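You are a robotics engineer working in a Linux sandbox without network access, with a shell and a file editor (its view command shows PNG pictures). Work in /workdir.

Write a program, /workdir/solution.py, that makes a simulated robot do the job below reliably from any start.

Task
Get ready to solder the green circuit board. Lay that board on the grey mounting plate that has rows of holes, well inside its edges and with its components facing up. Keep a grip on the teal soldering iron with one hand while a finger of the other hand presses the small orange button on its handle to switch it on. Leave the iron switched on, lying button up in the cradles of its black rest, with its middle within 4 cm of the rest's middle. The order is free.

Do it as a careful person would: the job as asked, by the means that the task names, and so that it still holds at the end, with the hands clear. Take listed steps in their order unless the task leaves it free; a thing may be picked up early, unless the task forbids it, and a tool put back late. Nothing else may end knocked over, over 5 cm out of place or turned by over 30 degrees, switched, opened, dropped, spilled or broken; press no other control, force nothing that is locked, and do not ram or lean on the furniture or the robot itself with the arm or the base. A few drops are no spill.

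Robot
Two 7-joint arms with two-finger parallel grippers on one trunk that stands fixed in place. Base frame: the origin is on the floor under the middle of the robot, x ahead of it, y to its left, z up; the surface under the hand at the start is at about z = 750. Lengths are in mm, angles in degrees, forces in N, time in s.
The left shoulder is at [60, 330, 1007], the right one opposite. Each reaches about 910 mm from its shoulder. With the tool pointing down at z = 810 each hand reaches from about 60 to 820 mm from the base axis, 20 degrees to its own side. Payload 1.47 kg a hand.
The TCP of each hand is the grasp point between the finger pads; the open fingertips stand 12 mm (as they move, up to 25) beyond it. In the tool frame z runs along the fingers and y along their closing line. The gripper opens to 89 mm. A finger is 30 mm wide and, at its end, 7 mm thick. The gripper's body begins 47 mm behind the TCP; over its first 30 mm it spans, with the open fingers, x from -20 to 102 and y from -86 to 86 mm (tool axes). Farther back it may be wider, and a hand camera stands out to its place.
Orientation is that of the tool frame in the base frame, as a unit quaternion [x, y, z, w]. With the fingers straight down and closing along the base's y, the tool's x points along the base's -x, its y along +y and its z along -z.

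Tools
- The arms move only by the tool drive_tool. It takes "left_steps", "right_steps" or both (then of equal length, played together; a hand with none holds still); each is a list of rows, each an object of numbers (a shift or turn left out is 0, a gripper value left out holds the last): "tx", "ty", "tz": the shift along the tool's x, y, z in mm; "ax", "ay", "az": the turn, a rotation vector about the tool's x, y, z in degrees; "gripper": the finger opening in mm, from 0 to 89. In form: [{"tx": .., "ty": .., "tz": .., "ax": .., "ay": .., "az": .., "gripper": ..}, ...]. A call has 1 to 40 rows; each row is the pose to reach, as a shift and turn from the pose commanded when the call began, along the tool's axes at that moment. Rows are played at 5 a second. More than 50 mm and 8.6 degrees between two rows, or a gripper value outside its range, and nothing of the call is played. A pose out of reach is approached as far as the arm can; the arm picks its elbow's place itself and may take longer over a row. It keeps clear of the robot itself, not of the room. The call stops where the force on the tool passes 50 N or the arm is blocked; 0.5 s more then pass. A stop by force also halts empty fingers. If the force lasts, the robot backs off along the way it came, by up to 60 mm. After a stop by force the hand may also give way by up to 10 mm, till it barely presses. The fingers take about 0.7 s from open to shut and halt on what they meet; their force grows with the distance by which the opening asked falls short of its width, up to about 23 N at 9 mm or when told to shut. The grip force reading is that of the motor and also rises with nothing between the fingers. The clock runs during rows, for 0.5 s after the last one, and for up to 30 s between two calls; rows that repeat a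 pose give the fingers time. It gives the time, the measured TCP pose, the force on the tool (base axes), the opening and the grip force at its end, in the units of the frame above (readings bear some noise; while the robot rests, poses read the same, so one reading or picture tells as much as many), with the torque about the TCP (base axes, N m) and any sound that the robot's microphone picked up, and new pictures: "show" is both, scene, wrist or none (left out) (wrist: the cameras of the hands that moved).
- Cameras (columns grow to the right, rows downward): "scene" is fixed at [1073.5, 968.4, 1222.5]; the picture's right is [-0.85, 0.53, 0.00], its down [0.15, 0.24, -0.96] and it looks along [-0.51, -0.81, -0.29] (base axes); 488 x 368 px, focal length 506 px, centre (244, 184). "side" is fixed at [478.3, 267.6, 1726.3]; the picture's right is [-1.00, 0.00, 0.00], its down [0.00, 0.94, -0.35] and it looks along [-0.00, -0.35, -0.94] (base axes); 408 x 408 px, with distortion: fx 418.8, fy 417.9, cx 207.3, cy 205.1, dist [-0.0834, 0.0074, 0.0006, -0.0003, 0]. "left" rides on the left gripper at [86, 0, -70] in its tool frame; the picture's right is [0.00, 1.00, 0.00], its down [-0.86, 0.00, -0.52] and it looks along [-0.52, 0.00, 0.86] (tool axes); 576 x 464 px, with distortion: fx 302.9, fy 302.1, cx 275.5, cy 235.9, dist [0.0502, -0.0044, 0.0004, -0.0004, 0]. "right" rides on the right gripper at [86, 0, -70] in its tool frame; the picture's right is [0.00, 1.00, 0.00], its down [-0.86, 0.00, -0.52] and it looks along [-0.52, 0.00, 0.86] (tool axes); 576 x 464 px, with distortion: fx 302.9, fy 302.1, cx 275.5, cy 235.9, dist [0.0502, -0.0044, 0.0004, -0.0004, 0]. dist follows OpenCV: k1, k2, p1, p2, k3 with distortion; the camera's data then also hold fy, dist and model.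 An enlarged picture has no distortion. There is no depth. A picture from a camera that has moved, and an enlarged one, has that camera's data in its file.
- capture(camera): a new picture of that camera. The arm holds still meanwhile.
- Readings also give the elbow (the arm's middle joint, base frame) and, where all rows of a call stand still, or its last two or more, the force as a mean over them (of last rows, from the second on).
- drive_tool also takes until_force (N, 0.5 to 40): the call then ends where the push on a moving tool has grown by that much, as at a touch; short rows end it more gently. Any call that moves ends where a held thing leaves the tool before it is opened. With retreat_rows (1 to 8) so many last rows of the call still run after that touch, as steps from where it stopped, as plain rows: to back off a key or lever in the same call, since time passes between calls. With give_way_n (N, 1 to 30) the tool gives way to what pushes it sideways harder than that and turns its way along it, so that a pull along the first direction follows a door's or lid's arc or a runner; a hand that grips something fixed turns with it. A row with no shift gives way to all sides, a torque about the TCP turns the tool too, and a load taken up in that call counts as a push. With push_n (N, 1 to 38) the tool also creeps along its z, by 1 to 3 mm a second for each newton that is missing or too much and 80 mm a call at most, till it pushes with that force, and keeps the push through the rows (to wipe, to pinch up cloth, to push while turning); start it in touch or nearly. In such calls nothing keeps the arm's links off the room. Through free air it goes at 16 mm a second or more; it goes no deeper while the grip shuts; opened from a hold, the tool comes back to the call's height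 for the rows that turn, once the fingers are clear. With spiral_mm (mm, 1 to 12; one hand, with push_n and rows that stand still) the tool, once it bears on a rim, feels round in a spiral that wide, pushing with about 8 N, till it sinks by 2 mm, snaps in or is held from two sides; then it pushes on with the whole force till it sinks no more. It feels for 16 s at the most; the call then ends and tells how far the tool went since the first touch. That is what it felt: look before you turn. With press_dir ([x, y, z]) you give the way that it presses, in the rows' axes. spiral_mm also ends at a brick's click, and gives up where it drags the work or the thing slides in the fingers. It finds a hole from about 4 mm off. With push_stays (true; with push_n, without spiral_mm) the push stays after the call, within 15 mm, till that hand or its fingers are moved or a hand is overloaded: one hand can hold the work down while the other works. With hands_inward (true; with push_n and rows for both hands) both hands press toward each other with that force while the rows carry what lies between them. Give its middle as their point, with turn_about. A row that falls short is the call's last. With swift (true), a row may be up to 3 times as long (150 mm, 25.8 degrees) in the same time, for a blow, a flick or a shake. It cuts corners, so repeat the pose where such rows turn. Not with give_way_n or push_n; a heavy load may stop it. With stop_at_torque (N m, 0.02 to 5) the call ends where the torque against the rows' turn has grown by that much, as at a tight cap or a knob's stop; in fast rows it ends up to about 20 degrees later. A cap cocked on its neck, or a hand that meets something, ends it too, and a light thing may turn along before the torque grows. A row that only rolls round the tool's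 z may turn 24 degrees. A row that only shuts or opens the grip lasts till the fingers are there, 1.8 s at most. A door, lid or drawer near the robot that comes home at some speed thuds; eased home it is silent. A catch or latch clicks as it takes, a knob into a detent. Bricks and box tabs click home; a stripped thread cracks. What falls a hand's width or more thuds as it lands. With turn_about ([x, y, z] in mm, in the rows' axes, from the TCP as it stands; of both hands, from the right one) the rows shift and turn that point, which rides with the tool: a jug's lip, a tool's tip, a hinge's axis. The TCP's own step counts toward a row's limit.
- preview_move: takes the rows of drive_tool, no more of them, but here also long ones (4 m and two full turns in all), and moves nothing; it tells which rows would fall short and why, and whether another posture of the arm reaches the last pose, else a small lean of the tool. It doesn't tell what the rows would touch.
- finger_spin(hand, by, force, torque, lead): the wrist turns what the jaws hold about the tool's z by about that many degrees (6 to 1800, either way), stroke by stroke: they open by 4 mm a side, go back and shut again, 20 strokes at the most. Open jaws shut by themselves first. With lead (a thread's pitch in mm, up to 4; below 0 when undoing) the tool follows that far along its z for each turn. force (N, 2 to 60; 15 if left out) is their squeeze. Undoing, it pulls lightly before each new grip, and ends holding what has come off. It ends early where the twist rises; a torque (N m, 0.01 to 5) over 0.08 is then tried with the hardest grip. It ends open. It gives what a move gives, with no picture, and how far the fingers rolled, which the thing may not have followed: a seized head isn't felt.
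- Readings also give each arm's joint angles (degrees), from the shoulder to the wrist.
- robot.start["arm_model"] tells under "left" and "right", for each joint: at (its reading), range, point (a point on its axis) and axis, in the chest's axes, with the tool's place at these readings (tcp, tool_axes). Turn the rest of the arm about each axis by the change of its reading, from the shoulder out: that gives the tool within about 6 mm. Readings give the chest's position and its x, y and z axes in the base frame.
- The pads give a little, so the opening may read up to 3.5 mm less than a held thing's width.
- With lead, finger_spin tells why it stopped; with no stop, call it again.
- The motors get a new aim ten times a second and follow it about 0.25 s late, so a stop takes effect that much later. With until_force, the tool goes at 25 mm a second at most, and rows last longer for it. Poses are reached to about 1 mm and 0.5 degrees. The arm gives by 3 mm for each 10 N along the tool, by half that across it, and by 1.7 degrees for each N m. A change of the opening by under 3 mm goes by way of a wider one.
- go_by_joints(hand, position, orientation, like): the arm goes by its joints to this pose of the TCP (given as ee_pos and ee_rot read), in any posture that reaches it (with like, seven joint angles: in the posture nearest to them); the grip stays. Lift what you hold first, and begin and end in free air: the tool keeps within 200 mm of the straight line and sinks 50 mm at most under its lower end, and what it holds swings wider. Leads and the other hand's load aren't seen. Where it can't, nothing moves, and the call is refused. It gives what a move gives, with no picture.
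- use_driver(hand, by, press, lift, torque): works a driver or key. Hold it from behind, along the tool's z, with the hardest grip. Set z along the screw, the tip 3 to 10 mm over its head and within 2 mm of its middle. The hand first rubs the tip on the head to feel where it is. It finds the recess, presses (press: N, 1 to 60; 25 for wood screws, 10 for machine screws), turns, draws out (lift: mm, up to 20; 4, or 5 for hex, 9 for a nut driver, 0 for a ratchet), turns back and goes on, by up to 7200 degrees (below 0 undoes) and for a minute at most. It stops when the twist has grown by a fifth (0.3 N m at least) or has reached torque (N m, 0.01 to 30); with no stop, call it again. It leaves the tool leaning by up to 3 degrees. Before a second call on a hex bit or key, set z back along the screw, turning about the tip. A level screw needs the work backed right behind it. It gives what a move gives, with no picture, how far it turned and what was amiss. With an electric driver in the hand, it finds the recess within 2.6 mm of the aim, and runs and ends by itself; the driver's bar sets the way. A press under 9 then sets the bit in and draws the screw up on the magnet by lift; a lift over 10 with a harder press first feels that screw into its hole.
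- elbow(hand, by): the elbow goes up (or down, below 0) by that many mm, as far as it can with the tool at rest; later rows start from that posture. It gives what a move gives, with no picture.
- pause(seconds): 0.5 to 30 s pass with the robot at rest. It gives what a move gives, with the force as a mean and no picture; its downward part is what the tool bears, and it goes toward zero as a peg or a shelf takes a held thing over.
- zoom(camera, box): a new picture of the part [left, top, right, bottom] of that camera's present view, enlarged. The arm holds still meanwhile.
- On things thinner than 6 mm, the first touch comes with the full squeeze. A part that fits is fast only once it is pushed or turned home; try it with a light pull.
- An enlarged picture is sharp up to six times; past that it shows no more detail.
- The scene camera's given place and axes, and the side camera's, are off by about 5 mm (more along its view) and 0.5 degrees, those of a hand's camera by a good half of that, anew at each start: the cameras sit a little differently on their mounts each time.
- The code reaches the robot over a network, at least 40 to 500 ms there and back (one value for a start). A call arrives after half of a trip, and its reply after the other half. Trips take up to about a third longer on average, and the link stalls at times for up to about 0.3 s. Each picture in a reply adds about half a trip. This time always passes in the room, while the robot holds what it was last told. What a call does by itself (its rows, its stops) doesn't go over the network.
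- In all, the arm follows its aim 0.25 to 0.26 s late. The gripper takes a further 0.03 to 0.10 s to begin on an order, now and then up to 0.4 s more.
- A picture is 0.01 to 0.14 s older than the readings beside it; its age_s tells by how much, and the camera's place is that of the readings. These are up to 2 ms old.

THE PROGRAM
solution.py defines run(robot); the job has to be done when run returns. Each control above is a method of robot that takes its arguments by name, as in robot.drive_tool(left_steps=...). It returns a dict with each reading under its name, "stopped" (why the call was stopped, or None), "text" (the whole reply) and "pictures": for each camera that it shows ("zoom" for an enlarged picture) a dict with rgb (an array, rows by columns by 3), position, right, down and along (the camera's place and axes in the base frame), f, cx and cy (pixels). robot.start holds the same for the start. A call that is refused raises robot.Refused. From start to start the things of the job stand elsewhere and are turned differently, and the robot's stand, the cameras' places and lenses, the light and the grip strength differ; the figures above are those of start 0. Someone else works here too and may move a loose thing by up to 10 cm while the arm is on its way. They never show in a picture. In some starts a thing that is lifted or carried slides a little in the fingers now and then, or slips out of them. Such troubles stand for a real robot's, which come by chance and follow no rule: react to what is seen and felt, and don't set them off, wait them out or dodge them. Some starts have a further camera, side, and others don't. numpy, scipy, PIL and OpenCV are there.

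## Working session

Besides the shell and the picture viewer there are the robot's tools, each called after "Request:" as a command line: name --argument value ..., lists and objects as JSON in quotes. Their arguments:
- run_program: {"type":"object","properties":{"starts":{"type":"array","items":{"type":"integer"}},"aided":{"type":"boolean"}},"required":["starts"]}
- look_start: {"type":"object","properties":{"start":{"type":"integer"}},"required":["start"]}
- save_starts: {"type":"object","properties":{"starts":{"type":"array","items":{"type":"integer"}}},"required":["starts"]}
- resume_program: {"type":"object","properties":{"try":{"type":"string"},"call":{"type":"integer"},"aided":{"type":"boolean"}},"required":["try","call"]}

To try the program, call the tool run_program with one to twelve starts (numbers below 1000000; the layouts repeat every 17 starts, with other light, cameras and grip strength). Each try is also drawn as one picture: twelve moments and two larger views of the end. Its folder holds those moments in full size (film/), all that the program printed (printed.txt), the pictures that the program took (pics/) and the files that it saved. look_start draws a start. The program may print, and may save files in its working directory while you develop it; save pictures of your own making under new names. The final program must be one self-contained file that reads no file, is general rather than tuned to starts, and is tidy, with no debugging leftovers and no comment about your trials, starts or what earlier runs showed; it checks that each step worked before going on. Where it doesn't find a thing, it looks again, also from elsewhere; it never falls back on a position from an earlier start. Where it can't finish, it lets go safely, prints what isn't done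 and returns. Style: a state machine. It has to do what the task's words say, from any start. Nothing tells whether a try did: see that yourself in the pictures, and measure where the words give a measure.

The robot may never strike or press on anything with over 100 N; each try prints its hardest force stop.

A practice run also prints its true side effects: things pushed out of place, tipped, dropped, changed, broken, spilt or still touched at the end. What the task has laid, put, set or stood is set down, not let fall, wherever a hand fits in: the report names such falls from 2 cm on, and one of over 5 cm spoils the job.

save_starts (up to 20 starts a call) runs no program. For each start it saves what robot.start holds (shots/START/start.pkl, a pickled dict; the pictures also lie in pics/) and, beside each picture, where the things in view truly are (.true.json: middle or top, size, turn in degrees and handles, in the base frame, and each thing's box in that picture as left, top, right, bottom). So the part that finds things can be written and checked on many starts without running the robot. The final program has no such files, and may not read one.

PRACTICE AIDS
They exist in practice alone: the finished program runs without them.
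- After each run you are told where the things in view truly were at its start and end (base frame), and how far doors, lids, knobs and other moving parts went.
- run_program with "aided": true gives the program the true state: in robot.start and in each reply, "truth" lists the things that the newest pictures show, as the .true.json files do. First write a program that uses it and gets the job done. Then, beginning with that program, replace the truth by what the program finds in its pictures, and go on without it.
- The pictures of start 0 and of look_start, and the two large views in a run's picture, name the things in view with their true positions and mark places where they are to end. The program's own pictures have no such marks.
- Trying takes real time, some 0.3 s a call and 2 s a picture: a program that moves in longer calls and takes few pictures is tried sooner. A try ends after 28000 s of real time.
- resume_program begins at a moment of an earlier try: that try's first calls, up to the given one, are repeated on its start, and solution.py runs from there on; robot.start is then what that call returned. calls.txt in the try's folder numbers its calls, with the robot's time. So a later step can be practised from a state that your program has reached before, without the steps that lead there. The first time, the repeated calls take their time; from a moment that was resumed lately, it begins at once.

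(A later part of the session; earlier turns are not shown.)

Request:
run_program --starts '[100,101,102,103,104,105,106,107,108,109,110,111]'

```text
start 100: the program ran to its end; ended at 181 s after 84 calls; force stops 0; side effects: none; picture: runs/022_start100/film.png
truly, at the start (base frame, mm): circuit board middle [410.0, 388.0, 760.0], turned -179.0 degrees; mounting plate top [726.0, 153.0, 766.0], turned -90.0 degrees; soldering iron middle [415.0, 112.0, 759.0], turned 33.0 degrees; soldering iron button middle [448.0, 63.0, 769.0], slid to -0.0 (shut 0.0, open 2.0); iron rest top [608.0, -110.0, 770.0], turned -90.0 degrees; iron rest middle [620.0, -110.0, 767.0], turned -90.0 degrees; mounting plate middle [726.0, 153.0, 758.0], turned -90.0 degrees; nut middle [475.0, -365.0, 754.0], turned -90.0 degrees; bolt middle [400.0, -370.0, 759.0], turned -10.0 degrees; washer middle [520.0, -370.0, 751.0], turned -90.0 degrees; upper door latch middle [829.0, -215.0, 934.0], turned to 0.0 degrees (shut 0.0, open 90.0); tissue middle [739.0, 520.0, 750.0]; nut middle [485.0, -395.0, 754.0], turned -70.0 degrees; phone middle [759.0, 509.0, 754.0], turned -81.0 degrees; barrel plug middle [793.0, -53.0, 755.0], turned -100.0 degrees; bolt middle [390.0, -405.0, 759.0], turned 7.0 degrees
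truly, at the end (base frame, mm): circuit board middle [727.0, 155.0, 776.0], turned 166.0 degrees; mounting plate top [726.0, 153.0, 766.0], turned -90.0 degrees; soldering iron middle [626.0, -111.0, 779.0], turned -90.0 degrees; soldering iron button middle [567.0, -111.0, 789.0], slid to -0.0 (shut 0.0, open 2.0); iron rest top [608.0, -110.0, 770.0], turned -90.0 degrees; run switch middle [467.0, -461.0, 794.0], turned to -22.0 degrees (shut -22.0, open 22.0); bolt middle [390.0, -405.0, 759.0], turned 7.0 degrees; bolt middle [400.0, -370.0, 759.0], turned -10.0 degrees; test disc middle [485.0, -550.0, 822.0], turned to -0.0 degrees (shut 0.0, open 360.0); nut middle [475.0, -365.0, 754.0], turned -90.0 degrees; nut middle [485.0, -395.0, 754.0], turned -70.0 degrees; motor test jig middle [485.0, -510.0, 780.0], turned -90.0 degrees; washer middle [520.0, -370.0, 751.0], turned -90.0 degrees; washer middle [540.0, -400.0, 751.0], turned -90.0 degrees; supply lead middle [670.0, -382.0, 753.0]; supply lead middle [711.0, -367.0, 753.0]
truly, parts that move: soldering iron button slides from 0 (shut) to 2 (open) mm: -0 at the start, -0 to -0 on the way, -0 at the end; upper door latch turns from 0 (shut) to 90 (open) degrees: 0 at the start, 0 to 0 on the way, 0 at the end; space key slides from 0 (shut) to 4 (open) mm: -0 at the start, -0 to -0 on the way, -0 at the end; right alt key slides from 0 (shut) to 4 (open) mm: -0 at the start, -0 to -0 on the way, -0 at the end; system key slides from 0 (shut) to 4 (open) mm: -0 at the start, -0 to -0 on the way, -0 at the end; menu key slides from 0 (shut) to 4 (open) mm: -0 at the start, -0 to -0 on the way, -0 at the end; letter m key slides from 0 (shut) to 4 (open) mm: -0 at the start, -0 to -0 on the way, -0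 at the end; comma key slides from 0 (shut) to 4 (open) mm: -0 at the start, -0 to -0 on the way, -0 at the end
PICK_BOARD: the circuit board isn't where it was
Done: lay the circuit board on the mounting plate with its components up
Done: switch the soldering iron on and leave it in its rest

start 101: the program ran to its end; ended at 134 s after 73 calls; force stops 0; side effects: none; picture: runs/022_start101/film.png
truly, at the start (base frame, mm): circuit board middle [501.0, 337.0, 760.0], turned 133.0 degrees; mounting plate top [776.0, 103.0, 766.0], turned -90.0 degrees; soldering iron middle [486.0, -135.0, 759.0], turned -60.0 degrees; soldering iron button middle [434.0, -165.0, 769.0], slid to -0.0 (shut 0.0, open 2.0); iron rest top [658.0, -160.0, 770.0], turned -90.0 degrees; bolt middle [450.0, -420.0, 759.0], turned -10.0 degrees; iron rest middle [670.0, -160.0, 767.0], turned -90.0 degrees; nut middle [525.0, -415.0, 754.0], turned -90.0 degrees; bolt middle [440.0, -455.0, 759.0], turned 7.0 degrees; washer middle [570.0, -420.0, 751.0], turned -90.0 degrees; nut middle [535.0, -445.0, 754.0], turned -70.0 degrees; mounting plate middle [776.0, 103.0, 758.0], turned -90.0 degrees; washer middle [590.0, -450.0, 751.0], turned -90.0 degrees
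truly, at the end (base frame, mm): circuit board middle [774.0, 103.0, 776.0], turned 162.0 degrees; mounting plate top [776.0, 103.0, 766.0], turned -90.0 degrees; soldering iron middle [676.0, -161.0, 779.0], turned -90.0 degrees; iron rest top [658.0, -160.0, 770.0], turned -90.0 degrees; bolt middle [450.0, -420.0, 759.0], turned -10.0 degrees; bolt middle [440.0, -455.0, 759.0], turned 7.0 degrees; run switch middle [517.0, -511.0, 794.0], turned to -22.0 degrees (shut -22.0, open 22.0); nut middle [525.0, -415.0, 754.0], turned -90.0 degrees; nut middle [535.0, -445.0, 754.0], turned -70.0 degrees; washer middle [570.0, -420.0, 751.0], turned -90.0 degrees; test disc middle [535.0, -600.0, 822.0], turned to -0.0 degrees (shut 0.0, open 360.0); motor test jig middle [535.0, -560.0, 780.0], turned -90.0 degrees; washer middle [590.0, -450.0, 751.0], turned -90.0 degrees; supply lead middle [720.0, -432.0, 753.0]; supply lead middle [761.0, -417.0, 753.0]; iron rest middle [670.0, -160.0, 767.0], turned -90.0 degrees
truly, parts that move: soldering iron button slides from 0 (shut) to 2 (open) mm: -0 at the start, -0 to -0 on the way, -0 at the end; test disc turns from 0 (shut) to 360 (open) degrees: -0 at the start, -0 to -0 on the way, -0 at the end; space key slides from 0 (shut) to 4 (open) mm: -0 at the start, -0 to -0 on the way, -0 at the end; right alt key slides from 0 (shut) to 4 (open) mm: -0 at the start, -0 to -0 on the way, -0 at the end; system key slides from 0 (shut) to 4 (open) mm: -0 at the start, -0 to -0 on the way, -0 at the end; menu key slides from 0 (shut) to 4 (open) mm: -0 at the start, -0 to -0 on the way, -0 at the end; comma key slides from 0 (shut) to 4 (open) mm: -0 at the start, -0 to -0 on the way, -0 at the end; letter m key slides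 from 0 (shut) to 4 (open) mm: -0 at the start, -0 to -0 on the way, -0 at the end
Done: lay the circuit board on the mounting plate with its components up
Done: switch the soldering iron on and leave it in its rest

start 102: the program ran to its end; ended at 171 s after 83 calls; force stops 0; side effects: none; picture: runs/022_start102/film.png
truly, at the start (base frame, mm): circuit board middle [438.0, 175.0, 760.0], turned -90.0 degrees; mounting plate top [726.0, 53.0, 766.0], turned -90.0 degrees; soldering iron middle [418.0, -267.0, 759.0], turned 158.0 degrees; soldering iron button middle [440.0, -212.0, 769.0], slid to -0.0 (shut 0.0, open 2.0); iron rest top [608.0, -210.0, 770.0], turned -90.0 degrees; iron rest middle [620.0, -210.0, 767.0], turned -90.0 degrees; upper door latch middle [829.0, -315.0, 934.0], turned to 0.0 degrees (shut 0.0, open 90.0); washer middle [520.0, -470.0, 751.0], turned -90.0 degrees; nut middle [475.0, -465.0, 754.0], turned -90.0 degrees; mounting plate middle [726.0, 53.0, 758.0], turned -90.0 degrees; washer middle [540.0, -500.0, 751.0], turned -90.0 degrees; nut middle [485.0, -495.0, 754.0], turned -70.0 degrees; supply lead middle [670.0, -482.0, 753.0]; bolt middle [400.0, -470.0, 759.0], turned -10.0 degrees; computer power button middle [806.0, -351.0, 772.0], slid to -0.0 (shut 0.0, open 2.0); supply lead middle [711.0, -467.0, 753.0]
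truly, at the end (base frame, mm): circuit board middle [727.0, 55.0, 776.0], turned -22.0 degrees; mounting plate top [726.0, 53.0, 766.0], turned -90.0 degrees; soldering iron middle [629.0, -209.0, 779.0], turned -90.0 degrees; iron rest top [608.0, -210.0, 770.0], turned -90.0 degrees; bolt middle [400.0, -470.0, 759.0], turned -10.0 degrees; nut middle [475.0, -465.0, 754.0], turned -90.0 degrees; bolt middle [390.0, -505.0, 759.0], turned 7.0 degrees; run switch middle [467.0, -561.0, 794.0], turned to -22.0 degrees (shut -22.0, open 22.0); nut middle [485.0, -495.0, 754.0], turned -70.0 degrees; washer middle [520.0, -470.0, 751.0], turned -90.0 degrees; washer middle [540.0, -500.0, 751.0], turned -90.0 degrees; motor test jig middle [485.0, -610.0, 780.0], turned -90.0 degrees; test disc middle [485.0, -650.0, 822.0], turned to -0.0 degrees (shut 0.0, open 360.0); supply lead middle [670.0, -482.0, 753.0]; iron rest middle [620.0, -210.0, 767.0], turned -90.0 degrees; supply lead middle [711.0, -467.0, 753.0]
truly, parts that move: soldering iron button slides from 0 (shut) to 2 (open) mm: -0 at the start, -0 to -0 on the way, -0 at the end; upper door latch turns from 0 (shut) to 90 (open) degrees: 0 at the start, 0 to 0 on the way, 0 at the end; computer power button slides from 0 (shut) to 2 (open) mm: -0 at the start, -0 to -0 on the way, -0 at the end; test disc turns from 0 (shut) to 360 (open) degrees: -0 at the start, -0 to -0 on the way, -0 at the end; space key slides from 0 (shut) to 4 (open) mm: -0 at the start, -0 to -0 on the way, -0 at the end; right alt key slides from 0 (shut) to 4 (open) mm: -0 at the start, -0 to -0 on the way, -0 at the end; system key slides from 0 (shut) to 4 (open) mm: -0 at the start, -0 to -0 on the way, -0 at the end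; menu key slides from 0 (shut) to 4 (open) mm: -0 at the start, -0 to -0 on the way, -0 at the end
PICK_IRON: the soldering iron isn't where it was
Done: lay the circuit board on the mounting plate with its components up
Done: switch the soldering iron on and leave it in its rest

start 103: the program ran to its end; ended at 160 s after 99 calls; force stops 0; side effects: none; picture: runs/022_start103/film.png
truly, at the start (base frame, mm): circuit board middle [509.0, 345.0, 760.0], turned -120.0 degrees; mounting plate top [676.0, 153.0, 766.0], turned -90.0 degrees; soldering iron middle [428.0, 107.0, 759.0], turned 153.0 degrees; soldering iron button middle [454.0, 160.0, 769.0], slid to -0.0 (shut 0.0, open 2.0); iron rest top [558.0, -110.0, 770.0], turned -90.0 degrees; iron rest middle [570.0, -110.0, 767.0], turned -90.0 degrees; upper door latch middle [779.0, -215.0, 934.0], turned to 0.0 degrees (shut 0.0, open 90.0); barrel plug middle [743.0, -53.0, 755.0], turned -100.0 degrees; lower door latch middle [779.0, -215.0, 781.0], turned to -0.0 degrees (shut 0.0, open 90.0); mounting plate middle [676.0, 153.0, 758.0], turned -90.0 degrees; right arrow key middle [822.0, -6.0, 780.0], slid to -0.0 (shut 0.0, open 4.0); down arrow key middle [822.0, 13.0, 780.0], slid to -0.0 (shut 0.0, open 4.0); left arrow key middle [822.0, 32.0, 780.0], slid to -0.0 (shut 0.0, open 4.0); washer middle [470.0, -370.0, 751.0], turned -90.0 degrees; up arrow key middle [841.0, 13.0, 782.0], slid to -0.0 (shut 0.0, open 4.0); right ctrl key middle [822.0, 59.0, 780.0], slid to -0.0 (shut 0.0, open 4.0)
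truly, at the end (base frame, mm): circuit board middle [676.0, 153.0, 776.0], turned 164.0 degrees; mounting plate top [676.0, 153.0, 766.0], turned -90.0 degrees; soldering iron middle [577.0, -110.0, 779.0], turned -90.0 degrees; soldering iron button middle [518.0, -110.0, 789.0], slid to -0.0 (shut 0.0, open 2.0); iron rest top [558.0, -110.0, 770.0], turned -90.0 degrees; run switch middle [417.0, -461.0, 794.0], turned to -22.0 degrees (shut -22.0, open 22.0); test disc middle [435.0, -550.0, 822.0], turned to -0.0 degrees (shut 0.0, open 360.0); nut middle [435.0, -395.0, 754.0], turned -70.0 degrees; nut middle [425.0, -365.0, 754.0], turned -90.0 degrees; bolt middle [350.0, -370.0, 759.0], turned -10.0 degrees; bolt middle [340.0, -405.0, 759.0], turned 7.0 degrees; washer middle [470.0, -370.0, 751.0], turned -90.0 degrees; motor test jig middle [435.0, -510.0, 780.0], turned -90.0 degrees; washer middle [490.0, -400.0, 751.0], turned -90.0 degrees; supply lead middle [620.0, -382.0, 753.0]; supply lead middle [661.0, -367.0, 753.0]
truly, parts that move: soldering iron button slides from 0 (shut) to 2 (open) mm: -0 at the start, -0 to -0 on the way, -0 at the end; upper door latch turns from 0 (shut) to 90 (open) degrees: 0 at the start, 0 to 0 on the way, 0 at the end; lower door latch turns from 0 (shut) to 90 (open) degrees: -0 at the start, -0 to -0 on the way, -0 at the end; right arrow key slides from 0 (shut) to 4 (open) mm: -0 at the start, -0 to -0 on the way, -0 at the end; down arrow key slides from 0 (shut) to 4 (open) mm: -0 at the start, -0 to -0 on the way, -0 at the end; left arrow key slides from 0 (shut) to 4 (open) mm: -0 at the start, -0 to -0 on the way, -0 at the end; up arrow key slides from 0 (shut) to 4 (open) mm: -0 at the start,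 -0 to -0 on the way, -0 at the end; right ctrl key slides from 0 (shut) to 4 (open) mm: -0 at the start, -0 to -0 on the way, -0 at the end
SHIFT_IRON: the soldering iron is no longer in the left hand
Done: lay the circuit board on the mounting plate with its components up
Done: switch the soldering iron on and leave it in its rest

start 104: the program ran to its end; ended at 146 s after 74 calls; force stops 0; side effects: none; picture: runs/022_start104/film.png
truly, at the start (base frame, mm): circuit board middle [381.0, 352.0, 760.0], turned -52.0 degrees; mounting plate top [726.0, 103.0, 766.0], turned -90.0 degrees; soldering iron middle [396.0, 7.0, 759.0], turned -165.0 degrees; soldering iron button middle [381.0, 64.0, 769.0], slid to -0.0 (shut 0.0, open 2.0); iron rest top [608.0, -160.0, 770.0], turned -90.0 degrees; iron rest middle [620.0, -160.0, 767.0], turned -90.0 degrees; steel parts dish middle [460.0, 860.0, 771.0], turned -90.0 degrees; mounting plate middle [726.0, 103.0, 758.0], turned -90.0 degrees; barrel plug middle [793.0, -103.0, 755.0], turned -100.0 degrees; bolt middle [400.0, -420.0, 759.0], turned -10.0 degrees; washer middle [520.0, -420.0, 751.0], turned -90.0 degrees; upper door latch middle [829.0, -265.0, 934.0], turned to 0.0 degrees (shut 0.0, open 90.0); nut middle [485.0, -445.0, 754.0], turned -70.0 degrees; bolt middle [390.0, -455.0, 759.0], turned 7.0 degrees; washer middle [540.0, -450.0, 751.0], turned -90.0 degrees
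truly, at the end (base frame, mm): circuit board middle [726.0, 102.0, 776.0], turned -19.0 degrees; mounting plate top [726.0, 103.0, 766.0], turned -90.0 degrees; soldering iron middle [626.0, -161.0, 779.0], turned -90.0 degrees; iron rest top [608.0, -160.0, 770.0], turned -90.0 degrees; bolt middle [400.0, -420.0, 759.0], turned -10.0 degrees; run switch middle [467.0, -511.0, 794.0], turned to -22.0 degrees (shut -22.0, open 22.0); bolt middle [390.0, -455.0, 759.0], turned 7.0 degrees; nut middle [475.0, -415.0, 754.0], turned -90.0 degrees; nut middle [485.0, -445.0, 754.0], turned -70.0 degrees; washer middle [520.0, -420.0, 751.0], turned -90.0 degrees; washer middle [540.0, -450.0, 751.0], turned -90.0 degrees; test disc middle [485.0, -600.0, 822.0], turned to -0.0 degrees (shut 0.0, open 360.0); motor test jig middle [485.0, -560.0, 780.0], turned -90.0 degrees; supply lead middle [670.0, -432.0, 753.0]; supply lead middle [711.0, -417.0, 753.0]; iron rest middle [620.0, -160.0, 767.0], turned -90.0 degrees
truly, parts that move: soldering iron button slides from 0 (shut) to 2 (open) mm: -0 at the start, -0 to -0 on the way, -0 at the end; upper door latch turns from 0 (shut) to 90 (open) degrees: 0 at the start, 0 to 0 on the way, 0 at the end; test disc turns from 0 (shut) to 360 (open) degrees: -0 at the start, -0 to -0 on the way, -0 at the end; function key slides from 0 (shut) to 4 (open) mm: -0 at the start, -0 to -0 on the way, -0 at the end; space key slides from 0 (shut) to 4 (open) mm: -0 at the start, -0 to -0 on the way, -0 at the end; right alt key slides from 0 (shut) to 4 (open) mm: -0 at the start, -0 to -0 on the way, -0 at the end; system key slides from 0 (shut) to 4 (open) mm: -0 at the start, -0 to -0 on the way, -0 at the end; menu key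 slides from 0 (shut) to 4 (open) mm: -0 at the start, -0 to -0 on the way, -0 at the end
Done: lay the circuit board on the mounting plate with its components up
Done: switch the soldering iron on and leave it in its rest

start 105: the program ran to its end; ended at 141 s after 79 calls; force stops 0; side effects: none; picture: runs/022_start105/film.png
truly, at the start (base frame, mm): circuit board middle [472.0, 195.0, 760.0], turned -26.0 degrees; mounting plate top [726.0, 153.0, 766.0], turned -90.0 degrees; soldering iron middle [424.0, 24.0, 759.0], turned -20.0 degrees; soldering iron button middle [403.0, -32.0, 769.0], slid to -0.0 (shut 0.0, open 2.0); iron rest top [608.0, -110.0, 770.0], turned -90.0 degrees; iron rest middle [620.0, -110.0, 767.0], turned -90.0 degrees; mounting plate middle [726.0, 153.0, 758.0], turned -90.0 degrees; nut middle [475.0, -365.0, 754.0], turned -90.0 degrees; bolt middle [400.0, -370.0, 759.0], turned -10.0 degrees; washer middle [520.0, -370.0, 751.0], turned -90.0 degrees; nut middle [485.0, -395.0, 754.0], turned -70.0 degrees; upper door latch middle [829.0, -215.0, 934.0], turned to 0.0 degrees (shut 0.0, open 90.0); bolt middle [390.0, -405.0, 759.0], turned 7.0 degrees; washer middle [540.0, -400.0, 751.0], turned -90.0 degrees
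truly, at the end (base frame, mm): circuit board middle [725.0, 153.0, 776.0], turned -15.0 degrees; mounting plate top [726.0, 153.0, 766.0], turned -90.0 degrees; soldering iron middle [627.0, -110.0, 779.0], turned -90.0 degrees; iron rest top [608.0, -110.0, 770.0], turned -90.0 degrees; run switch middle [467.0, -461.0, 794.0], turned to -22.0 degrees (shut -22.0, open 22.0); bolt middle [390.0, -405.0, 759.0], turned 7.0 degrees; bolt middle [400.0, -370.0, 759.0], turned -10.0 degrees; test disc middle [485.0, -550.0, 822.0], turned to -0.0 degrees (shut 0.0, open 360.0); nut middle [475.0, -365.0, 754.0], turned -90.0 degrees; nut middle [485.0, -395.0, 754.0], turned -70.0 degrees; motor test jig middle [485.0, -510.0, 780.0], turned -90.0 degrees; washer middle [520.0, -370.0, 751.0], turned -90.0 degrees; washer middle [540.0, -400.0, 751.0], turned -90.0 degrees; supply lead middle [670.0, -381.0, 753.0]; supply lead middle [712.0, -366.0, 753.0]; tissue middle [739.0, 520.0, 750.0]
truly, parts that move: soldering iron button slides from 0 (shut) to 2 (open) mm: -0 at the start, -0 to -0 on the way, -0 at the end; upper door latch turns from 0 (shut) to 90 (open) degrees: 0 at the start, 0 to 0 on the way, 0 at the end; test disc turns from 0 (shut) to 360 (open) degrees: -0 at the start, -0 to -0 on the way, -0 at the end; space key slides from 0 (shut) to 4 (open) mm: -0 at the start, -0 to -0 on the way, -0 at the end; right alt key slides from 0 (shut) to 4 (open) mm: -0 at the start, -0 to -0 on the way, -0 at the end; system key slides from 0 (shut) to 4 (open) mm: -0 at the start, -0 to -0 on the way, -0 at the end; menu key slides from 0 (shut) to 4 (open) mm: -0 at the start, -0 to -0 on the way, -0 at the end; comma key slides from 0 (shut) to 4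 (open) mm: -0 at the start, -0 to -0 on the way, -0 at the end
Done: lay the circuit board on the mounting plate with its components up
Done: switch the soldering iron on and leave it in its rest

start 106: the program ran to its end; ended at 169 s after 80 calls; force stops 0; side effects: none; picture: runs/022_start106/film.png
truly, at the start (base frame, mm): circuit board middle [423.0, 299.0, 760.0], turned 108.0 degrees; mounting plate top [776.0, 103.0, 766.0], turned -90.0 degrees; soldering iron middle [553.0, 8.0, 759.0], turned -61.0 degrees; soldering iron button middle [501.0, -21.0, 769.0], slid to -0.0 (shut 0.0, open 2.0); iron rest top [658.0, -160.0, 770.0], turned -90.0 degrees; iron rest middle [670.0, -160.0, 767.0], turned -90.0 degrees; mounting plate middle [776.0, 103.0, 758.0], turned -90.0 degrees; tissue middle [789.0, 470.0, 750.0]; phone middle [809.0, 459.0, 754.0], turned -81.0 degrees; ctrl key middle [921.0, 271.0, 780.0], slid to -0.0 (shut 0.0, open 4.0); function key middle [921.0, 247.0, 780.0], slid to -0.0 (shut 0.0, open 4.0); alt key middle [921.0, 223.0, 780.0], slid to -0.0 (shut 0.0, open 4.0); crumpled tissue middle [778.0, 547.0, 764.0]; nut middle [525.0, -415.0, 754.0], turned -90.0 degrees; shift key middle [940.0, 261.0, 782.0], slid to -0.0 (shut 0.0, open 4.0); letter z key middle [940.0, 230.0, 782.0], slid to -0.0 (shut 0.0, open 4.0)
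truly, at the end (base frame, mm): circuit board middle [776.0, 103.0, 776.0], turned 162.0 degrees; mounting plate top [776.0, 103.0, 766.0], turned -90.0 degrees; soldering iron middle [676.0, -160.0, 779.0], turned -90.0 degrees; iron rest top [658.0, -160.0, 770.0], turned -90.0 degrees; bolt middle [450.0, -420.0, 759.0], turned -10.0 degrees; bolt middle [440.0, -455.0, 759.0], turned 7.0 degrees; run switch middle [517.0, -511.0, 794.0], turned to -22.0 degrees (shut -22.0, open 22.0); nut middle [525.0, -415.0, 754.0], turned -90.0 degrees; nut middle [535.0, -445.0, 754.0], turned -70.0 degrees; motor test jig middle [535.0, -560.0, 780.0], turned -90.0 degrees; supply lead middle [720.0, -431.0, 753.0]; supply lead middle [762.0, -416.0, 753.0]; iron rest middle [670.0, -160.0, 767.0], turned -90.0 degrees; tissue middle [789.0, 470.0, 750.0]; crumpled tissue middle [778.0, 547.0, 764.0]
truly, parts that move: soldering iron button slides from 0 (shut) to 2 (open) mm: -0 at the start, -0 to -0 on the way, -0 at the end; ctrl key slides from 0 (shut) to 4 (open) mm: -0 at the start, -0 to -0 on the way, -0 at the end; function key slides from 0 (shut) to 4 (open) mm: -0 at the start, -0 to -0 on the way, -0 at the end; alt key slides from 0 (shut) to 4 (open) mm: -0 at the start, -0 to -0 on the way, -0 at the end; shift key slides from 0 (shut) to 4 (open) mm: -0 at the start, -0 to -0 on the way, -0 at the end; letter z key slides from 0 (shut) to 4 (open) mm: -0 at the start, -0 to -0 on the way, -0 at the end; space key slides from 0 (shut) to 4 (open) mm: -0 at the start, -0 to -0 on the way, -0 at the end; right alt key slides from 0 (shut) to 4 (open) mm: -0 at the start, -0 to -0 on the way, -0 at the end
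Done: lay the circuit board on the mounting plate with its components up
Done: switch the soldering iron on and leave it in its rest

start 107: the program ran to its end; ended at 224 s after 132 calls; force stops 0; side effects: none; picture: runs/022_start107/film.png
truly, at the start (base frame, mm): circuit board middle [504.0, 350.0, 760.0], turned -173.0 degrees; mounting plate top [726.0, 153.0, 766.0], turned -90.0 degrees; soldering iron middle [534.0, 170.0, 759.0], turned 9.0 degrees; soldering iron button middle [543.0, 111.0, 769.0], slid to -0.0 (shut 0.0, open 2.0); iron rest top [608.0, -110.0, 770.0], turned -90.0 degrees; iron rest middle [620.0, -110.0, 767.0], turned -90.0 degrees; nut middle [475.0, -365.0, 754.0], turned -90.0 degrees; bolt middle [400.0, -370.0, 759.0], turned -10.0 degrees; washer middle [520.0, -370.0, 751.0], turned -90.0 degrees; barrel plug middle [793.0, -53.0, 755.0], turned -100.0 degrees; mounting plate middle [726.0, 153.0, 758.0], turned -90.0 degrees; upper door latch middle [829.0, -215.0, 934.0], turned to 0.0 degrees (shut 0.0, open 90.0); nut middle [485.0, -395.0, 754.0], turned -70.0 degrees; washer middle [540.0, -400.0, 751.0], turned -90.0 degrees; bolt middle [390.0, -405.0, 759.0], turned 7.0 degrees; lower door latch middle [829.0, -215.0, 781.0], turned to -0.0 degrees (shut 0.0, open 90.0)
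truly, at the end (base frame, mm): circuit board middle [726.0, 153.0, 776.0], turned 165.0 degrees; mounting plate top [726.0, 153.0, 766.0], turned -90.0 degrees; soldering iron middle [629.0, -111.0, 779.0], turned -90.0 degrees; iron rest top [608.0, -110.0, 770.0], turned -90.0 degrees; run switch middle [467.0, -461.0, 794.0], turned to -22.0 degrees (shut -22.0, open 22.0); bolt middle [390.0, -405.0, 759.0], turned 7.0 degrees; bolt middle [400.0, -370.0, 759.0], turned -10.0 degrees; test disc middle [485.0, -550.0, 822.0], turned to -0.0 degrees (shut 0.0, open 360.0); nut middle [475.0, -365.0, 754.0], turned -90.0 degrees; nut middle [485.0, -395.0, 754.0], turned -70.0 degrees; motor test jig middle [485.0, -510.0, 780.0], turned -90.0 degrees; washer middle [520.0, -370.0, 751.0], turned -90.0 degrees; washer middle [540.0, -400.0, 751.0], turned -90.0 degrees; supply lead middle [670.0, -382.0, 753.0]; supply lead middle [711.0, -367.0, 753.0]; circuit board middle [550.0, -680.0, 760.0], turned -86.0 degrees
truly, parts that move: soldering iron button slides from 0 (shut) to 2 (open) mm: -0 at the start, -0 to -0 on the way, -0 at the end; upper door latch turns from 0 (shut) to 90 (open) degrees: 0 at the start, 0 to 0 on the way, 0 at the end; lower door latch turns from 0 (shut) to 90 (open) degrees: -0 at the start, -0 to -0 on the way, -0 at the end; test disc turns from 0 (shut) to 360 (open) degrees: -0 at the start, -0 to -0 on the way, -0 at the end; space key slides from 0 (shut) to 4 (open) mm: -0 at the start, -0 to -0 on the way, -0 at the end; right alt key slides from 0 (shut) to 4 (open) mm: -0 at the start, -0 to -0 on the way, -0 at the end; system key slides from 0 (shut) to 4 (open) mm: -0 at the start, -0 to -0 on the way, -0 at the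 end; menu key slides from 0 (shut) to 4 (open) mm: -0 at the start, -0 to -0 on the way, -0 at the end
PICK_BOARD: the circuit board isn't where it was
LAY_IRON: the soldering iron is no longer in the right hand
Done: lay the circuit board on the mounting plate with its components up
Done: switch the soldering iron on and leave it in its rest

start 108: the program ran to its end; ended at 185 s after 100 calls; force stops 0; side effects: none; picture: runs/022_start108/film.png
truly, at the start (base frame, mm): circuit board middle [495.0, 310.0, 760.0], turned -62.0 degrees; mounting plate top [726.0, 153.0, 766.0], turned -90.0 degrees; soldering iron middle [501.0, -14.0, 759.0], turned 116.0 degrees; soldering iron button middle [554.0, 12.0, 769.0], slid to -0.0 (shut 0.0, open 2.0); iron rest top [608.0, -110.0, 770.0], turned -90.0 degrees; iron rest middle [620.0, -110.0, 767.0], turned -90.0 degrees; nut middle [475.0, -365.0, 754.0], turned -90.0 degrees; washer middle [520.0, -370.0, 751.0], turned -90.0 degrees; bolt middle [400.0, -370.0, 759.0], turned -10.0 degrees; nut middle [485.0, -395.0, 754.0], turned -70.0 degrees; washer middle [540.0, -400.0, 751.0], turned -90.0 degrees; bolt middle [390.0, -405.0, 759.0], turned 7.0 degrees; mounting plate middle [726.0, 153.0, 758.0], turned -90.0 degrees; upper door latch middle [829.0, -215.0, 934.0], turned to 0.0 degrees (shut 0.0, open 90.0); supply lead middle [670.0, -382.0, 753.0]; supply lead middle [711.0, -367.0, 753.0]
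truly, at the end (base frame, mm): circuit board middle [726.0, 155.0, 776.0], turned -15.0 degrees; mounting plate top [726.0, 153.0, 766.0], turned -90.0 degrees; soldering iron middle [625.0, -111.0, 779.0], turned -90.0 degrees; soldering iron button middle [566.0, -111.0, 789.0], slid to -0.0 (shut 0.0, open 2.0); iron rest top [608.0, -110.0, 770.0], turned -90.0 degrees; run switch middle [467.0, -461.0, 794.0], turned to -22.0 degrees (shut -22.0, open 22.0); bolt middle [390.0, -405.0, 759.0], turned 7.0 degrees; bolt middle [400.0, -370.0, 759.0], turned -10.0 degrees; test disc middle [485.0, -550.0, 822.0], turned to -0.0 degrees (shut 0.0, open 360.0); nut middle [475.0, -365.0, 754.0], turned -90.0 degrees; nut middle [485.0, -395.0, 754.0], turned -70.0 degrees; motor test jig middle [485.0, -510.0, 780.0], turned -90.0 degrees; washer middle [520.0, -370.0, 751.0], turned -90.0 degrees; washer middle [540.0, -400.0, 751.0], turned -90.0 degrees; supply lead middle [670.0, -382.0, 753.0]; supply lead middle [711.0, -367.0, 753.0]
truly, parts that move: soldering iron button slides from 0 (shut) to 2 (open) mm: -0 at the start, -0 to -0 on the way, -0 at the end; upper door latch turns from 0 (shut) to 90 (open) degrees: 0 at the start, 0 to 0 on the way, 0 at the end; test disc turns from 0 (shut) to 360 (open) degrees: -0 at the start, -0 to -0 on the way, -0 at the end; space key slides from 0 (shut) to 4 (open) mm: -0 at the start, -0 to -0 on the way, -0 at the end; right alt key slides from 0 (shut) to 4 (open) mm: -0 at the start, -0 to -0 on the way, -0 at the end; alt key slides from 0 (shut) to 4 (open) mm: -0 at the start, -0 to -0 on the way, -0 at the end; function key slides from 0 (shut) to 4 (open) mm: -0 at the start, -0 to -0 on the way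, -0 at the end; system key slides from 0 (shut) to 4 (open) mm: -0 at the start, -0 to -0 on the way, -0 at the end
PICK_BOARD: the circuit board isn't where it was
Done: lay the circuit board on the mounting plate with its components up
Done: switch the soldering iron on and leave it in its rest

start 109: the program ran to its end; ended at 150 s after 80 calls; force stops 0; side effects: none; picture: runs/022_start109/film.png
truly, at the start (base frame, mm): circuit board middle [429.0, 254.0, 760.0], turned -136.0 degrees; mounting plate top [776.0, 53.0, 766.0], turned -90.0 degrees; soldering iron middle [453.0, 24.0, 759.0], turned 10.0 degrees; soldering iron button middle [463.0, -35.0, 769.0], slid to -0.0 (shut 0.0, open 2.0); iron rest top [658.0, -210.0, 770.0], turned -90.0 degrees; iron rest middle [670.0, -210.0, 767.0], turned -90.0 degrees; mounting plate middle [776.0, 53.0, 758.0], turned -90.0 degrees; bolt middle [450.0, -470.0, 759.0], turned -10.0 degrees; nut middle [525.0, -465.0, 754.0], turned -90.0 degrees; tissue middle [789.0, 420.0, 750.0]
truly, at the end (base frame, mm): circuit board middle [757.0, 65.0, 776.0], turned 163.0 degrees; mounting plate top [776.0, 53.0, 766.0], turned -90.0 degrees; soldering iron middle [676.0, -210.0, 779.0], turned -90.0 degrees; iron rest top [658.0, -210.0, 770.0], turned -90.0 degrees; bolt middle [450.0, -470.0, 759.0], turned -10.0 degrees; bolt middle [440.0, -505.0, 759.0], turned 7.0 degrees; nut middle [525.0, -465.0, 754.0], turned -90.0 degrees; run switch middle [517.0, -561.0, 794.0], turned to -22.0 degrees (shut -22.0, open 22.0); nut middle [535.0, -495.0, 754.0], turned -70.0 degrees; washer middle [570.0, -470.0, 751.0], turned -90.0 degrees; washer middle [590.0, -500.0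, 751.0], turned -90.0 degrees; motor test jig middle [535.0, -610.0, 780.0], turned -90.0 degrees; test disc middle [535.0, -650.0, 822.0], turned to -0.0 degrees (shut 0.0, open 360.0); supply lead middle [720.0, -481.0, 753.0]; iron rest middle [670.0, -210.0, 767.0], turned -90.0 degrees; supply lead middle [762.0, -466.0, 753.0]
truly, parts that move: soldering iron button slides from 0 (shut) to 2 (open) mm: -0 at the start, -0 to -0 on the way, -0 at the end; test disc turns from 0 (shut) to 360 (open) degrees: -0 at the start, -0 to -0 on the way, -0 at the end; space key slides from 0 (shut) to 4 (open) mm: -0 at the start, -0 to -0 on the way, -0 at the end; right alt key slides from 0 (shut) to 4 (open) mm: -0 at the start, -0 to -0 on the way, -0 at the end; system key slides from 0 (shut) to 4 (open) mm: -0 at the start, -0 to -0 on the way, -0 at the end; menu key slides from 0 (shut) to 4 (open) mm: -0 at the start, -0 to -0 on the way, -0 at the end; comma key slides from 0 (shut) to 4 (open) mm: -0 at the start, -0 to -0 on the way, -0 at the end; letter m key slides from 0 (shut) to 4 (open) mm: -0 at the start, -0 to -0 on the way, -0 at the end
LAY_BOARD: the circuit board is no longer in the left hand
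Done: lay the circuit board on the mounting plate with its components up
Done: switch the soldering iron on and leave it in its rest

start 110: the program ran to its end; ended at 141 s after 71 calls; force stops 0; side effects: none; picture: runs/022_start110/film.png
truly, at the start (base frame, mm): circuit board middle [469.0, 340.0, 760.0], turned 144.0 degrees; mounting plate top [676.0, 103.0, 766.0], turned -90.0 degrees; soldering iron middle [384.0, 102.0, 759.0], turned -77.0 degrees; soldering iron button middle [327.0, 89.0, 769.0], slid to -0.0 (shut 0.0, open 2.0); iron rest top [558.0, -160.0, 770.0], turned -90.0 degrees; iron rest middle [570.0, -160.0, 767.0], turned -90.0 degrees; barrel plug middle [743.0, -103.0, 755.0], turned -100.0 degrees; mounting plate middle [676.0, 103.0, 758.0], turned -90.0 degrees; nut middle [425.0, -415.0, 754.0], turned -90.0 degrees; washer middle [470.0, -420.0, 751.0], turned -90.0 degrees; nut middle [435.0, -445.0, 754.0], turned -70.0 degrees; lower door latch middle [779.0, -265.0, 781.0], turned to -0.0 degrees (shut 0.0, open 90.0); washer middle [490.0, -450.0, 751.0], turned -90.0 degrees; right arrow key middle [822.0, -56.0, 780.0], slid to -0.0 (shut 0.0, open 4.0); down arrow key middle [822.0, -37.0, 780.0], slid to -0.0 (shut 0.0, open 4.0); left arrow key middle [822.0, -18.0, 780.0], slid to -0.0 (shut 0.0, open 4.0)
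truly, at the end (base frame, mm): circuit board middle [677.0, 104.0, 776.0], turned 160.0 degrees; mounting plate top [676.0, 103.0, 766.0], turned -90.0 degrees; soldering iron middle [577.0, -160.0, 779.0], turned -90.0 degrees; iron rest top [558.0, -160.0, 770.0], turned -90.0 degrees; run switch middle [417.0, -511.0, 794.0], turned to -22.0 degrees (shut -22.0, open 22.0); nut middle [425.0, -415.0, 754.0], turned -90.0 degrees; nut middle [435.0, -445.0, 754.0], turned -70.0 degrees; bolt middle [350.0, -420.0, 759.0], turned -10.0 degrees; washer middle [470.0, -420.0, 751.0], turned -90.0 degrees; bolt middle [340.0, -455.0, 759.0], turned 7.0 degrees; washer middle [490.0, -450.0, 751.0], turned -90.0 degrees; test disc middle [435.0, -600.0, 822.0], turned to -0.0 degrees (shut 0.0, open 360.0); motor test jig middle [435.0, -560.0, 780.0], turned -90.0 degrees; supply lead middle [620.0, -431.0, 753.0]; supply lead middle [662.0, -416.0, 753.0]; iron rest middle [570.0, -160.0, 767.0], turned -90.0 degrees
truly, parts that move: soldering iron button slides from 0 (shut) to 2 (open) mm: -0 at the start, -0 to -0 on the way, -0 at the end; lower door latch turns from 0 (shut) to 90 (open) degrees: -0 at the start, -0 to -0 on the way, -0 at the end; right arrow key slides from 0 (shut) to 4 (open) mm: -0 at the start, -0 to -0 on the way, -0 at the end; down arrow key slides from 0 (shut) to 4 (open) mm: -0 at the start, -0 to -0 on the way, -0 at the end; left arrow key slides from 0 (shut) to 4 (open) mm: -0 at the start, -0 to -0 on the way, -0 at the end; space key slides from 0 (shut) to 4 (open) mm: -0 at the start, -0 to -0 on the way, -0 at the end; right alt key slides from 0 (shut) to 4 (open) mm: -0 at the start, -0 to -0 on the way, -0 at the end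; system key slides from 0 (shut) to 4 (open) mm: -0 at the start, -0 to -0 on the way, -0 at the end
Done: lay the circuit board on the mounting plate with its components up
Done: switch the soldering iron on and leave it in its rest

start 111: the program ran to its end; ended at 152 s after 89 calls; force stops 0; side effects: none; picture: runs/022_start111/film.png
truly, at the start (base frame, mm): circuit board middle [487.0, -18.0, 760.0], turned 159.0 degrees; mounting plate top [726.0, 103.0, 766.0], turned -90.0 degrees; soldering iron middle [398.0, -179.0, 759.0], turned -146.0 degrees; soldering iron button middle [365.0, -130.0, 769.0], slid to -0.0 (shut 0.0, open 2.0); iron rest top [608.0, -160.0, 770.0], turned -90.0 degrees; washer middle [520.0, -420.0, 751.0], turned -90.0 degrees; nut middle [475.0, -415.0, 754.0], turned -90.0 degrees; washer middle [540.0, -450.0, 751.0], turned -90.0 degrees; nut middle [485.0, -445.0, 754.0], turned -70.0 degrees; supply lead middle [670.0, -431.0, 753.0]; upper door latch middle [829.0, -265.0, 934.0], turned to 0.0 degrees (shut 0.0, open 90.0); iron rest middle [620.0, -160.0, 767.0], turned -90.0 degrees; run switch middle [467.0, -511.0, 794.0], turned to -22.0 degrees (shut -22.0, open 22.0); supply lead middle [712.0, -416.0, 753.0]; bolt middle [400.0, -420.0, 759.0], turned -10.0 degrees; bolt middle [390.0, -455.0, 759.0], turned 7.0 degrees
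truly, at the end (base frame, mm): circuit board middle [726.0, 105.0, 776.0], turned 162.0 degrees; mounting plate top [726.0, 103.0, 766.0], turned -90.0 degrees; soldering iron middle [629.0, -160.0, 779.0], turned -90.0 degrees; iron rest top [608.0, -160.0, 770.0], turned -90.0 degrees; bolt middle [400.0, -420.0, 759.0], turned -10.0 degrees; run switch middle [467.0, -511.0, 794.0], turned to -22.0 degrees (shut -22.0, open 22.0); bolt middle [390.0, -455.0, 759.0], turned 7.0 degrees; nut middle [475.0, -415.0, 754.0], turned -90.0 degrees; nut middle [485.0, -445.0, 754.0], turned -70.0 degrees; washer middle [520.0, -420.0, 751.0], turned -90.0 degrees; washer middle [540.0, -450.0, 751.0], turned -90.0 degrees; test disc middle [485.0, -600.0, 822.0], turned to -0.0 degrees (shut 0.0, open 360.0); motor test jig middle [485.0, -560.0, 780.0], turned -90.0 degrees; supply lead middle [670.0, -431.0, 753.0]; supply lead middle [712.0, -416.0, 753.0]; iron rest middle [620.0, -160.0, 767.0], turned -90.0 degrees
truly, parts that move: soldering iron button slides from 0 (shut) to 2 (open) mm: -0 at the start, -0 to -0 on the way, -0 at the end; upper door latch turns from 0 (shut) to 90 (open) degrees: 0 at the start, 0 to 0 on the way, 0 at the end; run switch turns from -22 (shut) to 22 (open) degrees: -22 at the start, -22 to -22 on the way, -22 at the end; test disc turns from 0 (shut) to 360 (open) degrees: -0 at the start, -0 to -0 on the way, -0 at the end; space key slides from 0 (shut) to 4 (open) mm: -0 at the start, -0 to -0 on the way, -0 at the end; right alt key slides from 0 (shut) to 4 (open) mm: -0 at the start, -0 to -0 on the way, -0 at the end; system key slides from 0 (shut) to 4 (open) mm: -0 at the start, -0 to -0 on the way, -0 at the end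; menu key slides from 0 (shut) to 4 (open) mm: -0 at the start, -0 to -0 on the way, -0 at the end
PICK_IRON: the soldering iron is no longer in the right hand
Done: lay the circuit board on the mounting plate with its components up
Done: switch the soldering iron on and leave it in its rest
```

```bash
cd /workdir && cat dev/endsheet.py; python3 dev/endsheet.py runs/022_*
```

```text
# last picture of the iron and of the board in each run
import sys,glob,json,cv2,numpy as np,os,re
L={0:(726,53),1:(676,153),2:(726,103),3:(726,153),4:(776,103),5:(726,153),6:(726,153),7:(776,53),8:(676,103),9:(726,103)}
def plate(s):
    for f in glob.glob(f'/workdir/shots/{s%17}/pics/*.true.json'):
        for t in json.load(open(f))['things']:
            if t['name']=='mounting plate' and 'top' in t: return np.array(t['top'])
def proj(j,P):
    l=np.array([j['right'],j['down'],j['along']])@(P-np.array(j['position']))
    return np.array([j['cx']+j['f']*l[0]/l[2],j['cy']+j['f']*l[1]/l[2]]),l[2]
def last(run,P,dmax,size):
    for f in sorted(glob.glob(f'/workdir/runs/{run}/pics/*.json'),reverse=True):
        if 'true' in f or not re.search('left|right',os.path.basename(f)): continue
        j=json.load(open(f)); c,d=proj(j,P)
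        if 0<d<dmax and 60<c[0]<516 and 50<c[1]<330:
            im=cv2.imread(f[:-4]+'png'); r=int(size*j['f']/d)
            im=cv2.copyMakeBorder(im,400,400,400,400,0); x,y=(c+400).astype(int)
            im=cv2.resize(im[y-r:y+r,x-r:x+r],(260,260),interpolation=cv2.INTER_CUBIC)
            cv2.putText(im,run[4:]+' #'+os.path.basename(f)[:3],(3,16),0,.5,(255,255,255),1); return im
    return np.zeros((260,260,3),np.uint8)
ims=[]
for run in sys.argv[1:]:
    run=os.path.basename(run.rstrip('/')); p=plate(int(run.split('start')[1]))
    ims+= [last(run,p+(-106-28,-263,18),260,95), last(run,p+(0,0,10),420,130)]
while len(ims)%6: ims.append(ims[0]*0)
cv2.imwrite('dev/v.png',np.vstack([np.hstack(ims[i:i+6]) for i in range(0,len(ims),6)]))
```

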